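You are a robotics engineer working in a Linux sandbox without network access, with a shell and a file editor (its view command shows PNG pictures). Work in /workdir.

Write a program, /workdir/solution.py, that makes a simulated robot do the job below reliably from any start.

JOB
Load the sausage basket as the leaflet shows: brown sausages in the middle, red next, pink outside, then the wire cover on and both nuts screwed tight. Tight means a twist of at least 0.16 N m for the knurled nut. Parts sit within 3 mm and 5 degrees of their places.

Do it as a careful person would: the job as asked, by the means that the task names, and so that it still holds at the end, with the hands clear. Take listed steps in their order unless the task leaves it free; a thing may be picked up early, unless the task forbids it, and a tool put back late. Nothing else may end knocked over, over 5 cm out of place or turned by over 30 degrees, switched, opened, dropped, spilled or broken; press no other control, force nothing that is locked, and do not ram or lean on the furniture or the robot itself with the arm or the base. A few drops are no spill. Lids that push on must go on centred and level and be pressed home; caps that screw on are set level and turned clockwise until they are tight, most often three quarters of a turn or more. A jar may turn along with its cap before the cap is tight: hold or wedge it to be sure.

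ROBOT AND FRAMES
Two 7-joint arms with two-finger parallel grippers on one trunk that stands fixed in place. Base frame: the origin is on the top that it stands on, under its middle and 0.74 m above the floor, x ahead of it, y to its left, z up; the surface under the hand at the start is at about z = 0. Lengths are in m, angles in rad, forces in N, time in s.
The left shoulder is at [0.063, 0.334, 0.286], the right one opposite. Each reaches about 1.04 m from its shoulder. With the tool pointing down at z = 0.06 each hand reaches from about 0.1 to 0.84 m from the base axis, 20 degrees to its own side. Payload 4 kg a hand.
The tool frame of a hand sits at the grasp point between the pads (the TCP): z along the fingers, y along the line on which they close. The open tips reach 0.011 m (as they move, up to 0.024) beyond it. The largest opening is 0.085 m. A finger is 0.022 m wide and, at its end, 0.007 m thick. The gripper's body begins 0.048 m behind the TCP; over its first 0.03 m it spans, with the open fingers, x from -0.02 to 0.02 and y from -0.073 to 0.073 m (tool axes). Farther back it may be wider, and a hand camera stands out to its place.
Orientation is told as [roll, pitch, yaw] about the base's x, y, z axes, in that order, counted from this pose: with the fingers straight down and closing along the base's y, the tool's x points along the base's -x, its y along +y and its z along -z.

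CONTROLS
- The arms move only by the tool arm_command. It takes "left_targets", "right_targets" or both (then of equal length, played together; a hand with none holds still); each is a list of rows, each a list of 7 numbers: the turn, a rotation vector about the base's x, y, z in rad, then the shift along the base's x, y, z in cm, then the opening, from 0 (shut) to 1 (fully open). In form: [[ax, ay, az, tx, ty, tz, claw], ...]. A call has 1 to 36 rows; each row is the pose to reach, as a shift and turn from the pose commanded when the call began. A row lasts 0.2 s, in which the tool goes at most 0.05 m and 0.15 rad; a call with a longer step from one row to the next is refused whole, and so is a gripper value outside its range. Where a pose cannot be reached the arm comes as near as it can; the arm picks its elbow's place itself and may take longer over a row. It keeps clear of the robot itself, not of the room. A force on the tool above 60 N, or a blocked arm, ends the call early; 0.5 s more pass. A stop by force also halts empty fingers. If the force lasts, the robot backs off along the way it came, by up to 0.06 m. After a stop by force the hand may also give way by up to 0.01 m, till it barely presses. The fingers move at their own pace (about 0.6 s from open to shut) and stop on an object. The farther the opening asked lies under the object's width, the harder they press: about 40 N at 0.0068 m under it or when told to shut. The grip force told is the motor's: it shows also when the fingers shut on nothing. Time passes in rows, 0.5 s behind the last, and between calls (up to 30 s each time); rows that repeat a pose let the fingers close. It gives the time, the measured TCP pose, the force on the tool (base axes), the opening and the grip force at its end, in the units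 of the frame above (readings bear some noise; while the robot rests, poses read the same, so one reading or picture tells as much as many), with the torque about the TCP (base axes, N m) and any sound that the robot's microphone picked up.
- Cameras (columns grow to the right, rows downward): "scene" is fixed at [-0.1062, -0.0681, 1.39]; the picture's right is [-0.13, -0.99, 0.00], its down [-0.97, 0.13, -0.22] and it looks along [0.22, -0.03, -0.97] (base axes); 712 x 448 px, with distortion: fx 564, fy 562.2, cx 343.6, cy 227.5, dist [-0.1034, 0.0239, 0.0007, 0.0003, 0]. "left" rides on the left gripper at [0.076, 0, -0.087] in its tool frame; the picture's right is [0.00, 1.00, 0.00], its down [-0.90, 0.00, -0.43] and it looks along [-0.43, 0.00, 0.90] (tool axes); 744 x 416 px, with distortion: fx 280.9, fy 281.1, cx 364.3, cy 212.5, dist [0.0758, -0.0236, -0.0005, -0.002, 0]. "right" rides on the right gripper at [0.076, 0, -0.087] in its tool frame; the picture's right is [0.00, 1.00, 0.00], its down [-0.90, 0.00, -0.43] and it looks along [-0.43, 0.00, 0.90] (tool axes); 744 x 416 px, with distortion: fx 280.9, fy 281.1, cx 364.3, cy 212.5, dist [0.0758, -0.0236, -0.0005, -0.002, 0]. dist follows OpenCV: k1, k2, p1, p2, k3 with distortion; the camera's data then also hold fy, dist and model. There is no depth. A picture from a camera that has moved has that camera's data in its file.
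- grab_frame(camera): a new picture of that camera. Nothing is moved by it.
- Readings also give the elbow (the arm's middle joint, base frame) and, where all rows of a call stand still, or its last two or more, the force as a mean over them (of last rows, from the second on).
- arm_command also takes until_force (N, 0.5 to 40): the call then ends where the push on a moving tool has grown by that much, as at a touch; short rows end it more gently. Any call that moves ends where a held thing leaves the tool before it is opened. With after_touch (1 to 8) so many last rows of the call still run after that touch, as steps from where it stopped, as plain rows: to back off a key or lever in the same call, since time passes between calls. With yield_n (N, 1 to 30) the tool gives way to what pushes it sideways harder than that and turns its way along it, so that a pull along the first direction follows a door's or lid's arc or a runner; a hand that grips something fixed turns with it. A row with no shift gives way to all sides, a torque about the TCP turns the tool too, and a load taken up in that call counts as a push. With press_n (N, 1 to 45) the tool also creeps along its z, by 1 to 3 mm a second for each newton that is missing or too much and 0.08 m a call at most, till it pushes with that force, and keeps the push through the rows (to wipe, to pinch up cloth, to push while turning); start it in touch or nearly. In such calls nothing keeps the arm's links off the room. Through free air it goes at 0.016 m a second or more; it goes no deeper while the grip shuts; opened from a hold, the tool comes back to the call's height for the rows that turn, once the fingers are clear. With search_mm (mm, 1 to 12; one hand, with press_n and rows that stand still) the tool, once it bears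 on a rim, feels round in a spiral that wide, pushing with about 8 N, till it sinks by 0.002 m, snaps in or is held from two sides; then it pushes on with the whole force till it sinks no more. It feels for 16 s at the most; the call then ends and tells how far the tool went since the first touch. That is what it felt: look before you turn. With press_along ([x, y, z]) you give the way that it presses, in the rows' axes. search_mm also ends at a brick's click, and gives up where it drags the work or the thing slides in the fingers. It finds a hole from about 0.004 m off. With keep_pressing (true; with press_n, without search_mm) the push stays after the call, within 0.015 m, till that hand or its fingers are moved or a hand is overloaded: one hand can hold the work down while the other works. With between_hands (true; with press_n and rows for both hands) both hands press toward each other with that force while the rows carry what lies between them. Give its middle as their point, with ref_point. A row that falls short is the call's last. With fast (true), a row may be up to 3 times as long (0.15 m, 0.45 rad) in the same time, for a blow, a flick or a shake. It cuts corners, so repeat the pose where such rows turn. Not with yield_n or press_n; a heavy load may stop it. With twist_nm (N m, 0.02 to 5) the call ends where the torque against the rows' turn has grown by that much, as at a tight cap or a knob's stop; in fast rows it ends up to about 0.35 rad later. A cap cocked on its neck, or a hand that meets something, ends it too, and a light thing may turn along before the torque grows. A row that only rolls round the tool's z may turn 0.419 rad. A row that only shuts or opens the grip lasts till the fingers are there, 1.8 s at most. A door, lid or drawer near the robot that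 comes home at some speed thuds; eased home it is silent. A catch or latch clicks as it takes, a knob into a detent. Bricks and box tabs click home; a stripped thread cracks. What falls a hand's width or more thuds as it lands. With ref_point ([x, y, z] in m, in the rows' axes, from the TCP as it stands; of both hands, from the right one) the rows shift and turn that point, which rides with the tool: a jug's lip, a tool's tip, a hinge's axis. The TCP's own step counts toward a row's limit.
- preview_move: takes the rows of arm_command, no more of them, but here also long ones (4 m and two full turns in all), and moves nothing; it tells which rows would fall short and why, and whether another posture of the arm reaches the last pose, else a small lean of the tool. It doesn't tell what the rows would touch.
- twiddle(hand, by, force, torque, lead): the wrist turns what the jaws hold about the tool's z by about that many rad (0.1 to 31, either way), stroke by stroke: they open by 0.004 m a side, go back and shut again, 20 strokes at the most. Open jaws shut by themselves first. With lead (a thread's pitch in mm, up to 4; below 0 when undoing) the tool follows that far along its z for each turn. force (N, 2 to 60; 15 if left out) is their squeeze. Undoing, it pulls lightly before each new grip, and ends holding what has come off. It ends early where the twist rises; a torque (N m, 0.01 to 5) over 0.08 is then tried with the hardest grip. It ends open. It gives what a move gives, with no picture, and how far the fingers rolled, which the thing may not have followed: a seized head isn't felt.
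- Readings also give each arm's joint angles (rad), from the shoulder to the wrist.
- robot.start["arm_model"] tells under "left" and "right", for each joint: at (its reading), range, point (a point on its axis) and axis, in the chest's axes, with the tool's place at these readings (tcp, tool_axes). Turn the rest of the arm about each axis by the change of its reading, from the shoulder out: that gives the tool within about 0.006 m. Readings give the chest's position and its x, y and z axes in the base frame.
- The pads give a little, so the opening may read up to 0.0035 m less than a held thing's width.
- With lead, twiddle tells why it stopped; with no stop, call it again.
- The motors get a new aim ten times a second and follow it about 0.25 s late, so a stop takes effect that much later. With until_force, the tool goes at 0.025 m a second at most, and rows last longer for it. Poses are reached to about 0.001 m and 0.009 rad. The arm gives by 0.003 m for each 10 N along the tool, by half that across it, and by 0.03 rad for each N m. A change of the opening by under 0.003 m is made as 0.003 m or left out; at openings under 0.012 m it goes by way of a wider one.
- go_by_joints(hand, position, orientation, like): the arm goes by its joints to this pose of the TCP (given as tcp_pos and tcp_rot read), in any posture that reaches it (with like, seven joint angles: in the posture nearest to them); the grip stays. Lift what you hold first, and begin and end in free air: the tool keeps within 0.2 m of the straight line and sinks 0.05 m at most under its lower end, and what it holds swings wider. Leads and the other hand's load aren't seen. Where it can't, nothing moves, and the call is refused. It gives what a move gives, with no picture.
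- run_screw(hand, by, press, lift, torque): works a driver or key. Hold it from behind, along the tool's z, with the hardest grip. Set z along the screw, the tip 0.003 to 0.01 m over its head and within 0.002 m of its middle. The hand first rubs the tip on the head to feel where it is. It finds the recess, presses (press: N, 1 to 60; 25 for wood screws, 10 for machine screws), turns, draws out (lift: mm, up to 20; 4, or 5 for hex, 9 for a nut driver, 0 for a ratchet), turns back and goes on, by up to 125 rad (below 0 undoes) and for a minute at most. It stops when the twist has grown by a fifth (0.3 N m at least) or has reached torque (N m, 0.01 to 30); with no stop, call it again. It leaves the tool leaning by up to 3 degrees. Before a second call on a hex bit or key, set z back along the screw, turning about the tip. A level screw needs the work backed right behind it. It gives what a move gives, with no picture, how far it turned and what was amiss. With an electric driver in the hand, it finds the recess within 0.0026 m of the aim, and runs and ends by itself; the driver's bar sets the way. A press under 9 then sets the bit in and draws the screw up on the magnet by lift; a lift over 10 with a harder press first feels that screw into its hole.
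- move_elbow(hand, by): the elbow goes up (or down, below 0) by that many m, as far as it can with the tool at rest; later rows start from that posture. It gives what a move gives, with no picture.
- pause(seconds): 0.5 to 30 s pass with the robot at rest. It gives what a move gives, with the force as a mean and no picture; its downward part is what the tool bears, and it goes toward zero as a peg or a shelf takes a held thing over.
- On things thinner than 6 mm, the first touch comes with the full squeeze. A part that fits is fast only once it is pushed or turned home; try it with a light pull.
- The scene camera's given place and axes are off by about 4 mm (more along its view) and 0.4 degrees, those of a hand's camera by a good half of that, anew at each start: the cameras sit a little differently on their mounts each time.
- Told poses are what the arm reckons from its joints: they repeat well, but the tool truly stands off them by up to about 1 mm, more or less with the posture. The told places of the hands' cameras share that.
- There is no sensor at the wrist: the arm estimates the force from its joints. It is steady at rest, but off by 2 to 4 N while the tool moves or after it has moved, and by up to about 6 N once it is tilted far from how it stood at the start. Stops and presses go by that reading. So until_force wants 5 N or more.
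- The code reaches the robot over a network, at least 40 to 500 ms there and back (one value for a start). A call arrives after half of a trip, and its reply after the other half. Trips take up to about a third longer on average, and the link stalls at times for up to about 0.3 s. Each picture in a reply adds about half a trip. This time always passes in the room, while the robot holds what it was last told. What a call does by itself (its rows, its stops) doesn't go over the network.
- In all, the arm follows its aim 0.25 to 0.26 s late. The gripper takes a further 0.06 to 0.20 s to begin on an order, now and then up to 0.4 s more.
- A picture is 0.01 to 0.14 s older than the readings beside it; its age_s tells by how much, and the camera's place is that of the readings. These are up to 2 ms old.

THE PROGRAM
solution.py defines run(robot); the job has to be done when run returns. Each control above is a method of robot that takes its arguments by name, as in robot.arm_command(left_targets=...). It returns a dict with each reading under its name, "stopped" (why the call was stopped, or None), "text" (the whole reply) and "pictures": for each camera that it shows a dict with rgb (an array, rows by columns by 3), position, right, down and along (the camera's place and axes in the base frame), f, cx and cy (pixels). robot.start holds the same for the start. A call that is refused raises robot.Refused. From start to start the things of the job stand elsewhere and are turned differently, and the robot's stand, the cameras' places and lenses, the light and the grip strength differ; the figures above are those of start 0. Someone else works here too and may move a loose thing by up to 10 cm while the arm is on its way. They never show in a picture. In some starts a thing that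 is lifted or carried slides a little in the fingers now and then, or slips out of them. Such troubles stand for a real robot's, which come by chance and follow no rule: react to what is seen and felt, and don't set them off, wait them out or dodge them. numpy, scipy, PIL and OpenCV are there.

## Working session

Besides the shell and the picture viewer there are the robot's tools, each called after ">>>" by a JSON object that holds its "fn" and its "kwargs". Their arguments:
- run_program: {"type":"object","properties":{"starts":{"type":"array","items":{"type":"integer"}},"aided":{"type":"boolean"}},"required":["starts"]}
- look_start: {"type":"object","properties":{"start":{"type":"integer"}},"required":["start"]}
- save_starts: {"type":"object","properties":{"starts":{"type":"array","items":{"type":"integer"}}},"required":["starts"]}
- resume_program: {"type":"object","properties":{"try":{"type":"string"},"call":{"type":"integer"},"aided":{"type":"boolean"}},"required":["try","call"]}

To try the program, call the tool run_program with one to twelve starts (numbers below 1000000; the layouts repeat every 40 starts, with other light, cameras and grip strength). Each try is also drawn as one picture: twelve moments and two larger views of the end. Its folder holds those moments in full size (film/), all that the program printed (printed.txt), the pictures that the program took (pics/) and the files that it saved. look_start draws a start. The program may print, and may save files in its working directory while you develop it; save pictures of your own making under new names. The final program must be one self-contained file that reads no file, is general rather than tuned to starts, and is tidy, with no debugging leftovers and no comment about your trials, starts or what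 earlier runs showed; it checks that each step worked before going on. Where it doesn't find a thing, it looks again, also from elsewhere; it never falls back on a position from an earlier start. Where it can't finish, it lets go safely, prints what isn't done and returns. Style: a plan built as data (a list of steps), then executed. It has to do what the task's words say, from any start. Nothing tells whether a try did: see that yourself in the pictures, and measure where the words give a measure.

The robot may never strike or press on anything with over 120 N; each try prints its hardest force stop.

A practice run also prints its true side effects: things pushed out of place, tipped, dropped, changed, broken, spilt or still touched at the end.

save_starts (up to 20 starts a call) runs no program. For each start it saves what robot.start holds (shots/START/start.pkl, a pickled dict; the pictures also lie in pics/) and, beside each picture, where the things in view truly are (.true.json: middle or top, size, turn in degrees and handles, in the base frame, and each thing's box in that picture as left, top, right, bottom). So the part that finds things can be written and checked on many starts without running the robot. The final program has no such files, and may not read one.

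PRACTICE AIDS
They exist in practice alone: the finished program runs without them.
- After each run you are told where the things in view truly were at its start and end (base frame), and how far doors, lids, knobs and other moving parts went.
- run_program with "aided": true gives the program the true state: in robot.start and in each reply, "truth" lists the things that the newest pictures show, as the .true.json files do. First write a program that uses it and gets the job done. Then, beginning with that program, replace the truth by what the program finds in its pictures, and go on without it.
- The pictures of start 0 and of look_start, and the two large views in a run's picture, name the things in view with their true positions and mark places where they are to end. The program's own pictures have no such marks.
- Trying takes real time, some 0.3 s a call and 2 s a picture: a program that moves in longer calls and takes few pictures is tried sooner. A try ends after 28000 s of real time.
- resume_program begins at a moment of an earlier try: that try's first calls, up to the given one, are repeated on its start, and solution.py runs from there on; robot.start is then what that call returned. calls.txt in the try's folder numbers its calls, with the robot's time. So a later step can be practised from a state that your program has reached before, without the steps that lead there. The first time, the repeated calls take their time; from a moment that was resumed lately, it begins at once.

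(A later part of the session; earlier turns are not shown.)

```bash
cd /workdir; sed -n 420,900p solution.py
```

```text
    [(x, 0, 0, SAUSAGE_RADIUS) for x in np.linspace(-SAUSAGE_HALF, SAUSAGE_HALF, 5)]))
GRIPS["cover"] = Grip(
    0.018, 0.0, 0.04, 0.034, HANDLE_Z, 0.012, 0.016, (0, np.pi), (0,), (0,),
    [(x, y, 0.003, 0.003) for x in np.linspace(-0.134, 0.134, 7) for y in (-0.05, 0.05)])
GRIPS["nut"] = Grip(
    0.0248, 0.0, 0.04, 0.033, 0.0, 0.004, 0.006, tuple(np.arange(12) * np.pi / 6), (0,), (0,),
    [(0, 0, 0, 0.008)])
ROUGH_GRIPS = dict.fromkeys(SAUSAGES, [     # wide fingers set askew turn a sausage their way as they shut
    replace(GRIPS["red"], ready=opening, yaws=(skew, -skew, np.pi + skew, np.pi - skew), rough=True)
    for skew, opening in ((0.45, 0.055), (0.9, 0.08))])
ROUGH_GRIPS["nut"] = [replace(GRIPS["nut"], yaws=tuple(np.arange(24) * np.pi / 12), rough=True)]
TIPS_OVER_SAUSAGE = Grip(
    0.0, 0.0, 0.0, 0.0, SAUSAGE_RADIUS + 0.005, 0.0, 0.0, (0, np.pi), GRIPS["red"].rolls,
    (0, 0.022, -0.022, 0.044, -0.044), [], lead=0.016)
PITCHES = (0, 0.15, -0.15, 0.3, -0.3, 0.45, -0.45, 0.6, -0.6, 0.8, -0.8, 0.95, -0.95)
NEAR, HOVER = 0.028, 0.075


def approach(tool):
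    """The poses from which a hand comes to a tool pose: from afar along its fingers, then straight down."""
    near = shifted(tool, NEAR * Z)
    return [shifted(near, -HOVER * tool[:3, 2]), near, tool]


@dataclass
class Reach:
    """A way to bring a hand to a frame: the frame is turned by `variant`, and the tool stands at `tool` in that."""
    cost: float
    target: object
    variant: np.ndarray
    tool: np.ndarray
    joints: np.ndarray
    opening: float
    sweep: float

    def tool_at(self, frame):
        return frame @ self.variant @ self.tool


def screwed(tool, centre, angle):
    """A tool pose turned clockwise about the upright through a point, going down with the thread."""
    axes = turn(2, -angle)
    return pose(centre - axes @ centre - Z * NUT_LEAD * angle / (2 * np.pi), axes) @ tool


def tilt_cost(tool, need_of_view=1):
    """Upright fingers are best; leaning the camera toward the table also spoils its view."""
    pitch = leaning(tool @ pose(axes=DOWN))
    if abs(pitch) > 1.05 or abs(tool[2, 1]) > 0.35:
        return np.inf
    return 0.4 * abs(pitch) + 0.7 * need_of_view * max(-pitch, 0)


def easiest_reach(space, targets, tool, variants, start, toll, bound, sweep):
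    """Of (target, frame, small solids) and (cost, variant), the cheapest Reach under the bound, or None.

    The toll gives the cost of a tool pose. With a sweep, the hand must also be able to turn that far about the target.
    """
    best = None
    for (cost, variant), (target, frame, small) in itertools.product(variants, targets):
        tools = approach(frame @ variant @ tool)
        cost += toll(tools[2])
        if cost >= bound:
            continue
        tools += [screwed(tools[2], frame[:3, 3], a) for a in np.linspace(0, sweep, int(np.ceil(sweep / 0.5)) + 1)[1:]]
        if not all(space.arm.within_reach(t) for t in tools):
            continue
        gap = min(space.hand_gap(t) for t in tools[:2] + tools[3:])
        fit = min(space.hand_gap(t, small) for t in tools[2:]) if gap > 0.008 else -1
        if fit < -0.007 or space.hand_gap(tools[2]) < -0.0005:
            continue
        cost += 30 * max(0.025 - gap, 0) + 400 * max(0.001 - fit, 0)
        found = space.posture(tools) if cost < bound else None
        if found:
            cost += found[0] + 0.03 * norm(found[1] - start)
            if cost < bound:
                best, bound = Reach(cost, target, variant, tool, found[1], space.opening, sweep), cost
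    return best


def variants_of(yaws, rolls, fingers=None, floor=1.0):
    """The turns of a frame that serve alike, with their costs. The fingers' balls are raised above the floor."""
    variants = []
    for roll, yaw in itertools.product(rolls, yaws):
        axes = turn(2, yaw) @ turn(0, roll)
        lift = 0 if fingers is None or not roll else max((fingers[:, 3] - fingers[:, :3] @ axes[2]).max() - floor, 0)
        variants.append((3 * abs(roll) + 500 * lift, pose(lift * Z, axes)))
    return variants


def leaflet_solid(frame, half_width=0.21):
    """A leaflet that leans back from the middle of its front foot."""
    return box(frame @ pose(axes=turn(1, np.pi / 6)), (0, -half_width, -0.05), (0.15, half_width, 0.305))


def tall_things(edge, leaflet):
    """Fence, leaflets and the next job's gear; a leaflet that is not yet seen may stand anywhere at the back."""
    room = np.eye(4)
    return [box(room, (-2, -3, -1), (2, edge - 0.02, 3)), box(room, (0.9, -3, -1), (2, 3, 3)),
            box(room, (0.1, edge + 0.94, -1), (2, 3, 0.25)), leaflet_solid(lying(0.44, edge + 1.18, 0, 0), 0.4),
            leaflet_solid(lying(0.44, edge + 0.4, 0, 0), 0.4) if leaflet is None else leaflet_solid(leaflet)]


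# ---------------------------------------------------------------- pictures

def ramp(values, zero, one):
    return np.clip((values - zero) / (one - zero), 0, 1)


def bells(values, middles, widths):
    """A row of weights for the values round each of the middles."""
    return np.exp(-0.5 * ((values - middles[:, None]) / widths[:, None]) ** 2)


def grid(xs, ys, z):
    return np.stack(np.broadcast_arrays(xs[:, None], ys, z), -1)


def struck(eye, points, solids, margin=0.0, beyond=0.0):
    """Which sight lines to the points, or that much farther, pass through one of the solids."""
    hit = np.zeros(points.shape[:-1], bool)
    lengths = norm(points - eye)
    for centre, axes, half, radius in solids:
        start, way = (eye - centre) @ axes, (points - eye) @ axes / lengths[..., None] + 1e-9
        near = -start / way - (half + radius + margin) / abs(way)
        far = -start / way + (half + radius + margin) / abs(way)
        hit |= np.maximum(near.max(-1), 0) < np.minimum(far.min(-1), lengths + beyond)
    return hit


class Camera:
    """A lens at a place; its frame has x to the picture's right, y down and z along the view."""

    def __init__(self, picture, frame=None):
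        axes = np.column_stack([picture[name] for name in ("right", "down", "along")])
        self.frame = pose(picture["position"], axes) if frame is None else frame
        self.focus, self.centre = np.array([picture["f"], picture["fy"]]), np.array([picture["cx"], picture["cy"]])
        self.lens, self.size = picture["dist"], np.array(picture["rgb"].shape[1::-1])

    @property
    def eye(self):
        return self.frame[:3, 3]

    def project(self, points):
        """Pixels; what lies far outside of the picture gets a pixel outside of it."""
        local = carry(inverse(self.frame), points)
        plane = local[..., :2] / np.maximum(local[..., 2:], 1e-3)
        x, y, square = plane[..., 0], plane[..., 1], (plane ** 2).sum(-1)
        k1, k2, p1, p2, k3 = self.lens
        bent = plane * (1 + square * (k1 + square * (k2 + square * k3)))[..., None]
        bent += np.stack([2 * p1 * x * y + p2 * (square + 2 * x * x), 2 * p2 * x * y + p1 * (square + 2 * y * y)], -1)
        wide = np.sqrt(square) > 1.1 * norm(self.size / 2 / self.focus)
        return np.where(wide[..., None], -99.0, bent * self.focus + self.centre)

    def sees(self, points, blinds, margin=0.0):
        seen = (abs(self.project(points) - self.size / 2) < self.size / 2 - 5).all(-1)
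        seen[seen] = ~struck(self.eye, points[seen], blinds, margin)
        return seen


class View(Camera):
    """A picture, with how much each pixel looks like each material. Colours are judged against the blue table."""

    def __init__(self, picture, frame=None):
        super().__init__(picture, frame)
        self.rgb = cv2.GaussianBlur(picture["rgb"].astype(np.float32), (0, 0), 0.5)
        white = ramp(self.rgb.min(-1), 238, 252)
        self.glare = cv2.erode(white, np.ones((5, 5)))
        logs = np.log(self.rgb + 10)
        tones = np.dstack([logs[..., 0] - logs[..., 1], logs[..., 1] - logs[..., 2], logs.mean(-1)])
        ground = grid(np.arange(-0.06, 0.7, 0.01), np.arange(-0.9, 0.6, 0.01), 0.0)
        ground = ground[self.sees(ground, []) & (unit(self.eye - ground)[..., 2] > 0.4)]
        samples = self.sample(tones, self.project(ground))
        samples = samples if len(samples) > 100 else tones[::8, ::8].reshape(-1, 3)
        samples = samples[samples[:, 2] > np.percentile(samples[:, 2], 90) - 1.2]
        warmth = samples[:, :2].sum(1)
        table = np.median(samples[warmth < np.percentile(warmth, 10) + 0.08], 0)
        self.tones = tones - table.astype(np.float32) + np.float32([-0.19, -0.11, 0])
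        red, yellow, light = np.moveaxis(self.tones, -1, 0)
        blue, rosy = ramp(red + yellow, -0.08, -0.22), ramp(yellow - red, 0.25, 0.1)
        self.materials = {
            "table": blue,
            "pink": np.dstack([np.maximum(ramp(red, -0.02, 0.12) * rosy, white / 2), 3 * ramp(red, -0.1, 0.12) * rosy]),
            "brown": np.dstack([ramp(red, 0.05, 0.15), 2 * ramp(red, -0.1, 0.25)]),
            "red": ramp(red, 0.12, 0.35),
            "brass": np.dstack([5 * np.maximum(yellow - np.maximum(red, 0) / 3 - 0.05, 0) * np.exp(light),
                                2 * light * ramp(yellow - np.maximum(red, 0), -0.02, 0.04) * (1 - blue),
                                ramp(yellow - np.maximum(red, 0), -0.05, 0.15)]),
            "dark": (1 - blue) * ramp(light, 0.1, -0.2) * ramp(red, 0.15, 0.07),
            "pale": (1 - blue) * ramp(light, -0.3, 0.05) * ramp(red, 0.2, 0.1)}

    @staticmethod
    def sample(image, pixels):
        shape = pixels.shape[:-1] + image.shape[2:]
        if not pixels.size:
            return np.zeros(shape)
        rows = pixels.astype(np.float32).reshape(-1, pixels.shape[-2], 2)
        return cv2.remap(image, rows, None, cv2.INTER_LINEAR, borderMode=cv2.BORDER_REPLICATE).reshape(shape)

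    def light(self, points):
        return self.sample(self.tones, self.project(points))[..., 2]

    def dazzled(self, points, material="pink"):
        """At which points a light material could hide in a burnt-out part of the picture."""
        return (self.sample(self.glare, self.project(points)) > 0.6) & (material in ("pink", "pale"))

    def edges(self, material, pixels, depth):
        """Along rows of points half a pixel apart: how clearly the material, judged over `depth`, ends at each."""
        slope = norm(np.gradient(self.sample(self.rgb, pixels), axis=1)) * 2
        sharp = (slope / (ndimage.maximum_filter1d(slope, 2 * depth + 1, axis=1) + 1e-3)) ** 4
        if material is None:
            return sharp * ramp(slope, 2, 14)
        side = np.r_[np.ones(depth - 1) / (depth - 1), 0]
        signs = np.atleast_3d(self.sample(self.materials[material], pixels))
        step = ndimage.correlate1d(signs, np.r_[side, 0, -side[::-1]], axis=1).max(-1)
        return sharp * ramp(slope, 1, 5) * ramp(ndimage.maximum_filter1d(step, 3, axis=1), 0.05, 0.45)


# ---------------------------------------------------------------- outlines
# An outline is an array with three vectors for each of its points: place, direction, and the way out of the thing.

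def straight(start, end, out, spacing=0.004):
    count = int(norm(np.subtract(end, start)) / spacing) + 2
    places = np.linspace(start, end, 2 * count + 1)[1::2]
    return np.stack(np.broadcast_arrays(places, unit(np.subtract(end, start)), unit(np.array(out, float))), 1)


def circle(centre, radius, axis=Z, count=28):
    first = unit(np.cross(axis, X if abs(axis[0]) < 0.7 else Y))
    angles = np.linspace(0, 2 * np.pi, count, endpoint=False)[:, None]
    out = first * np.cos(angles) + np.cross(axis, first) * np.sin(angles)
    return np.stack([centre + abs(radius) * out, np.cross(axis, out), np.sign(radius) * out], 1)


def rod_outline(eye, start, end, radius, spacing=0.004):
    along = unit(np.subtract(end, start))
    toward = eye - start - along * ((eye - start) @ along)
    lean = min(radius / (norm(toward) + 1e-9), 1)
    outs = [lean * unit(toward) + side * np.sqrt(1 - lean ** 2) * np.cross(along, unit(toward)) for side in (1, -1)]
    return np.vstack([straight(start + radius * out, end + radius * out, out, spacing) for out in outs])


def bar_outline(eye, low, high):
    """The edges of a box between a face that shows and one that does not."""
    corners, parts = np.array([low, high]), []
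    shows = [eye < corners[0], eye > corners[1]]
    for along, first, second in itertools.product(range(3), (0, 1), (0, 1)):
        i, j = (along + 1) % 3, (along + 2) % 3
        if shows[first][i] != shows[second][j]:
            ends, out = corners.copy(), np.zeros(3)
            ends[:, i], ends[:, j], out[[i, j]] = corners[first, i], corners[second, j], (first - 0.5, second - 0.5)
            parts.append(straight(*ends, out, 0.005))
    return np.vstack(parts)


def sausage_outline(eye):
    radius = 0.97 * SAUSAGE_RADIUS
    parts = [rod_outline(eye, -SAUSAGE_HALF * X, SAUSAGE_HALF * X, radius)]
    for end in (SAUSAGE_HALF * X, -SAUSAGE_HALF * X):
        lean, toward = radius / norm(eye - end), unit(eye - end)
        rim = circle(end + radius * lean * toward, radius * np.sqrt(1 - lean ** 2), toward)
        parts.append(rim[(rim[:, 0] - end) @ end > 0])
    return np.vstack(parts)


def nut_outline(eye):
    """The rims and the bore that show; from the side, where the ridges mislead, the bare silhouette."""
    up = unit(eye)[2]
    parts = [circle(NUT_HALF * Z, NUT_RADIUS), circle(NUT_WAIST * Z, NUT_RADIUS)]
    parts += [circle(-NUT_HALF * Z, HUB_RADIUS, count=16)] * int(up < 0.4)
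    parts += [rod_outline(eye, NUT_WAIST * Z, NUT_HALF * Z, NUT_RADIUS, 0.003)] * int(abs(up) < 0.8)
    parts += [rod_outline(eye, -NUT_HALF * Z, NUT_WAIST * Z, HUB_RADIUS, 0.003)] * int(abs(up) < 0.4)
    line = np.vstack(parts)
    steps = np.arange(-0.015 if -0.8 < up < 0.6 else 0.001, 0.016, 0.002)
    sights = line[:, 0] + 0.0002 * line[:, 2] + unit(eye - line[:, 0]) * steps[:, None, None]
    inside = norm(sights[..., :2]) < np.where(sights[..., 2] > NUT_WAIST, NUT_RADIUS, HUB_RADIUS)
    bore = [circle(np.sign(up) * NUT_HALF * Z, -BORE_RADIUS, count=14)] * int(abs(up) > 0.4)
    return np.vstack([line[~(inside & (abs(sights[..., 2]) < NUT_HALF)).any(0)], *bore])


def cover_outline(eye):
    wires = [rod_outline(eye, np.array(start), np.array(end), WIRE_RADIUS, 0.008) for start, end in COVER_WIRES]
    eyelets = [circle(np.array([x, 0, 0.003]), radius, count=count)
               for x in (STUD_X, -STUD_X) for radius, count in ((0.0092, 28), (-0.0038, 14))]
    return np.vstack(wires + eyelets)


def basket_outline(eye):
    edges = np.vstack([bar_outline(eye, *bar) for bar in BASKET_BARS])
    beside = edges[:, 0] + 0.001 * edges[:, 2]
    return edges[~struck(eye, beside, Thing("basket", np.eye(4)).solids(), beyond=1.0)]


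def leaflet_outline(eye):
    up = turn(1, np.pi / 6) @ Z * 0.3
    return np.vstack([straight(-0.21 * Y, 0.21 * Y, -X - Z, 0.01)]
                     + [straight(y * Y, y * Y + up, y * Y, 0.01) for y in (0.21, -0.21)])


THICKNESS = {"pink": 0.005, "brown": 0.004, "red": 0.004, "brass": 0.0015, "dark": 0.002, "pale": 0.001, None: 0.001}
EDGE_BIAS = 0.5     # pixels by which all edges of a thing may seem moved outward


@dataclass
class Match:
    frame: np.ndarray
    share: float = 0.0      # how much of the outline is in sight
    agreement: float = 0.0  # how well that part lies on edges of the picture
    doubt: float = 1.0      # how far off that may still leave the thing's ends


def moved(frame, by):
    return frame @ pose(by[:3], Rotation.from_rotvec(by[3:6]).as_matrix())


def match(view, outline, material, frame, spread, blinds, reach=0.008):
    """Moves a frame, within the spread of its three shifts and three turns, till its outline lies on edges."""
    stiffness, total = np.diag(np.r_[spread, EDGE_BIAS] ** -2), np.zeros(7)
    for width in (reach, reach / 3, 0.0):
        line = outline(carry(inverse(frame), view.eye))
        seen = view.sees(carry(frame, line[:, 0]), blinds, 0.001) & ~view.dazzled(carry(frame, line[:, 0]), material)
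        if seen.sum() < 12:
            return Match(frame)
        places, along, out = np.moveaxis(line[seen], 1, 0)
        pixels = view.project(carry(frame, places))
        flows = np.stack([view.project(carry(frame, places + 1e-5 * axis)) - pixels for axis in np.eye(3)], -1) / 1e-5
        normals = unit(np.einsum("nij,nj->ni", flows, along) @ [[0, 1], [-1, 0]])
        normals *= np.sign(np.einsum("ni,nij,nj->n", normals, flows, out))[:, None]
        gains = np.einsum("ni,nij->nj", normals, flows)
        slopes = np.column_stack([gains, np.cross(places, gains), np.ones(len(gains))])
        first = np.clip(width / 2 * norm(gains), 1.2, 14)
        depth = int(np.clip(2 * THICKNESS[material] * np.median(norm(gains)), 3, 18))
        offsets = np.arange(-int(5 * first.max()) - depth, int(5 * first.max()) + depth + 1) / 2
        edges = view.edges(material, pixels[:, None] + offsets[:, None] * normals[:, None], depth)
        step = np.zeros(7)
        for narrowing in (1, 1, 0.7, 0.7, 0.5, 0.5):
            blur = np.maximum(first * narrowing, 0.9)
            pull = edges * bells(offsets, slopes @ step, blur)
            targets = pull @ offsets / (pull.sum(1) + 1e-9)
            weighted = slopes.T * 0.4 * pull.sum(1) / (pull.sum(1) + 1) / blur ** 2
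            step = np.linalg.solve(weighted @ slopes + stiffness, weighted @ targets - stiffness @ total)
        frame, total = moved(frame, step), total + np.r_[step[:6], 0]
    found = (edges * bells(offsets, slopes @ step, np.maximum(0.0006 * norm(gains), 1))).max(1)
    sides = np.maximum(unit(gains[:, :2]) @ [[1, -1, 0, 0], [0, 0, 1, -1]], 0) ** 2
    agreement = np.prod((found @ sides + found.mean()) / (sides.sum(0) + 1)) ** 0.25
    errors = np.sqrt(np.diag(np.linalg.inv(0.4 * slopes.T @ slopes + stiffness)))
    error = max(*errors[:2], errors[5] * (abs(line[:, 0, 0]).max() - NUT_RADIUS))
    return Match(frame, seen.mean(), agreement, np.hypot(error, 0.004 * norm(frame[:3, 3] - view.eye)))


PAD_EDGES = (   # from, to (in mm from the middle of a pad's tip) and the way out
    ((-11, 0, -6), (-11, 0, -34), -X), ((4, 0, 0), (-4, 0, 0), Z), ((11, 1, -3), (11, 6, -3), Z),
    ((11, 2, -37.5), (11, 6, -37.5), -Z), ((11, 7, -5), (11, 7, -35), Y), ((11, 1.5, -5), (11, 1.5, -35), -Y))


def pad_outline(opening):
    """The clear edges of both finger pads, in the tool frame."""
    tip = 0, opening / 2, finger_reach(opening)
    return np.vstack([straight(*(np.array([start, end]) / 1000 + tip) * mirror, out * mirror, 0.002)
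                      for mirror in ((1, 1, 1), (1, -1, 1)) for start, end, out in PAD_EDGES])


def finger_blinds(tool, opening):
    """What a hand's own palm and fingers hide from its camera."""
    tip, half, blinds = finger_reach(opening), opening / 2, [box(tool, (-0.02, -0.04, -0.1), (0.02, 0.04, -0.05))]
    for side in (1, -1):
        own = tool @ pose((0, side * half, tip), np.diag([1, side, 1]))
        blinds += [box(own, (-0.01, 0.0012, -0.06), (0.01, 0.007, -0.002)),
                   box(own, (-0.007, 0.007, -0.06), (0.007, 0.016, -0.016)),
                   box(own, (-0.014, 0.002, -0.08), (0.014, 0.02, -0.046))]
        knuckle, joint = carry(own, (0, 0.022, -0.056)), carry(tool, (0, side * 0.054, -0.075))
        blinds += [rod(knuckle + x * tool[:3, 0], joint + x * tool[:3, 0], 0.009) for x in (0.006, -0.006)]
    return blinds


def true_mount(picture, tool, opening):
    """The camera's frame on its tool, corrected by where the finger pads show; None if they are not made out."""
    view = View(picture)
    told = inverse(view.frame) @ tool
    pads = pad_outline(opening) @ told[:3, :3].T + np.outer((1, 0, 0), told[:3, 3])
    starts = [view.frame @ pose((x, y, 0)) for x, y in itertools.product((0, 0.003, -0.003), repeat=2)]
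    best = max((match(view, lambda eye: pads, None, start, [0.004] * 6, [], 0.005) for start in starts),
               key=lambda found: found.agreement)
    return inverse(best.frame @ told) @ view.frame if best.agreement > 0.65 else None


# ---------------------------------------------------------------- finding things

def unsupported(view, spots, on_board, blinds):
    """How ill the ground at some spots agrees with being a board, or else the bare table."""
    spots = spots * (1, 1, 0) + BOARD / 2 * Z
    blue = view.sample(view.materials["table"], view.project(spots))[view.sees(spots, blinds)]
    return np.mean(blue if on_board else 1 - blue) if len(blue) > 1 else 0


def odd_sausage(view, frame, blinds):
    """A sausage's low end needs bare table, a raised end a board; with both raised, only the middle does."""
    ends, beside = carry(frame, np.outer((SAUSAGE_HALF, -SAUSAGE_HALF), X)), np.outer((0.017, -0.017), frame[:3, 1])
    raised = ends[:, 2] > SAUSAGE_RADIUS + BOARD / 2
    parts = [(frame[:3, 3], True)] if raised.all() else zip(ends, raised)
    return 0.1 * sum(unsupported(view, place + beside, on_board, blinds) for place, on_board in parts)


def odd_nut(view, frame, blinds):
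    """The bore is dark in the face that shows. A nut's top is plain; upside down it shows the hub's ring."""
    place, upright, up = frame[:3, 3], frame[2, 2] > 0.9, unit(view.eye - frame[:3, 3]) @ frame[:3, 2]
    odd = 0.2 * unsupported(view, circle(place, 0.021, count=8)[:, 0], place[2] > NUT_HALF + 0.8 * BOARD, blinds)
    bore, *beside = view.light(carry(frame, np.outer((0, 0.0052, -0.0052), Y) + np.sign(up) * NUT_HALF * Z))
    odd += 0.15 * (ramp(np.mean(beside) - bore, 0.3, 0.05) if abs(up) > 0.15 else 0.6)
    face = [circle((NUT_HALF if upright else NUT_WAIST) * Z, radius)[:, 0] for radius in np.linspace(0.0055, 0.009, 8)]
    face = carry(frame, np.stack(face, 1))
    face = face[view.sees(face, blinds).all(1)]
    if abs(frame[2, 2]) > 0.9 and len(face) > 10 and norm(place - view.eye) < 0.45:
        ring = ramp(np.median(np.ptp(view.light(face), axis=1)), 0.07, 0.17)
        odd += 0.25 * (ring if upright else 1 - ring)
    return odd + 0.04 * (not upright)


@dataclass
class Looks:
    """How one kind of thing shows in pictures."""
    outline: object
    material: str
    spread: tuple       # how far it is looked for: three shifts and three turns
    planes: tuple       # the heights at which a new one is sought; all but the first only at the basket
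    turns: int          # at how many headings
    sides: tuple        # how far inside and outside of its outline the material is compared
    share: float        # how much of a new one must be in sight
    proof: float        # and how well that must agree
    count: int = 1
    rests: tuple = ((0, 0),)    # how it can lie on the table or a board: (height, lean)
    seats: tuple = ()           # and how in the basket
    oddness: object = None      # what else in a picture speaks against a way to lie


NUT_LIES = ((NUT_HALF, 0), (NUT_RADIUS, np.pi / 2), (NUT_HALF, np.pi), (0.0102, 0.72))
SAUSAGE_LIES = ((SAUSAGE_RADIUS, 0), (SAUSAGE_RADIUS + BOARD, 0), (0.0173, 0.14), (0.0173, -0.14))
LOOKS = {kind: Looks(sausage_outline, kind, (0.01, 0.01, 0.006, 1e-4, 0.1, 0.15), (0.016, 0.04), 24, (0.005, 0.005),
                     0.8, 0.66, 2, SAUSAGE_LIES, ((SLOT_Z, 0),), odd_sausage) for kind in SAUSAGES}
LOOKS["nut"] = Looks(nut_outline, "brass", (0.01, 0.01, 0.005, 0.1, 0.1, 0.3), (0.01, 0.052, 0.03), 1, (0.003, 0.004),
                     0.7, 0.7, 2, tuple((z + under, lean) for under in (0, BOARD) for z, lean in NUT_LIES),
                     ((STARTED_NUT_Z, 0), (TIGHT_NUT_Z, 0)), odd_nut)
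LOOKS["cover"] = Looks(cover_outline, "pale", (0.008, 0.008, 0.008, 0.05, 0.05, 0.05), (0.0, STUD_SHOULDER, 0.02), 90,
                       (0.001, 0.005), 0.5, 0.66, seats=((STUD_SHOULDER, 0),))
LOOKS["basket"] = Looks(basket_outline, "dark", (0.01, 0.01, 0.001, 0.005, 0.005, 0.05), (0.0,), 60,
                        (0.003, 0.009), 0.5, 0.57)
LEAFLET = Looks(leaflet_outline, "pale", (0.02, 0.02, 0.002, 0.003, 0.003, 0.05), (0.0,), 90, (0.01, 0.01), 0.4, 0.45)
CELL, FINE = 0.01, 0.0025
POOR, FAIR, GOOD = 0.33, 0.42, 0.85     # agreements at which a known thing is given up, kept, and beyond question


def laid(view, frame, height, yaw=0.0, lean=0.0):
    """The frame at a height that shows at the same place in the picture."""
    sight = frame[:3, 3] - view.eye
    return lying(*(view.eye + sight * (height - view.eye[2]) / sight[2]), heading(frame) + yaw, lean)


def refit(view, looks, frame, blinds, doubt=None, in_basket=False):
    """The best match near a frame. One picture tells depth poorly, so unmoved or resting poses go first."""
    def fit(start, spread, reach):
        tip = turn(1, leaning(start))
        found = match(view, lambda eye: looks.outline(eye @ tip) @ tip.T, looks.material, start @ pose(axes=tip.T),
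                      np.minimum(looks.spread, spread), blinds, reach)
        return replace(found, frame=found.frame @ pose(axes=tip))

    def merit(found):
        odd = looks.oddness(view, found.frame, blinds) if looks.oddness and not in_basket else 0
        return found.agreement - odd - 0.2 * abs(found.frame[2, 0]) * (looks.material != "brass")

    free = fit(frame, 1, looks.spread[0])
    if not free.share:
        return free
    slack = 0.0005 + 0.003 * norm(frame[:3, 3] - view.eye)
    options = [(merit(free) - (0.07 if in_basket else 0.15), free)]
    if doubt:
        doubt = max(doubt, 0.001) + slack / 2
        still = fit(frame, (doubt, doubt, slack / 2, 0.005, 0.005, doubt / 0.15), 0.004)
        options.append((merit(still), replace(still, doubt=free.doubt)))
    for height, lean in looks.seats if in_basket else looks.rests:
        fallen = abs(np.sin(lean)) > 0.5
        if abs(height - free.frame[2, 3]) > 0.015 or fallen and max(option[0] for option in options) > GOOD:
```

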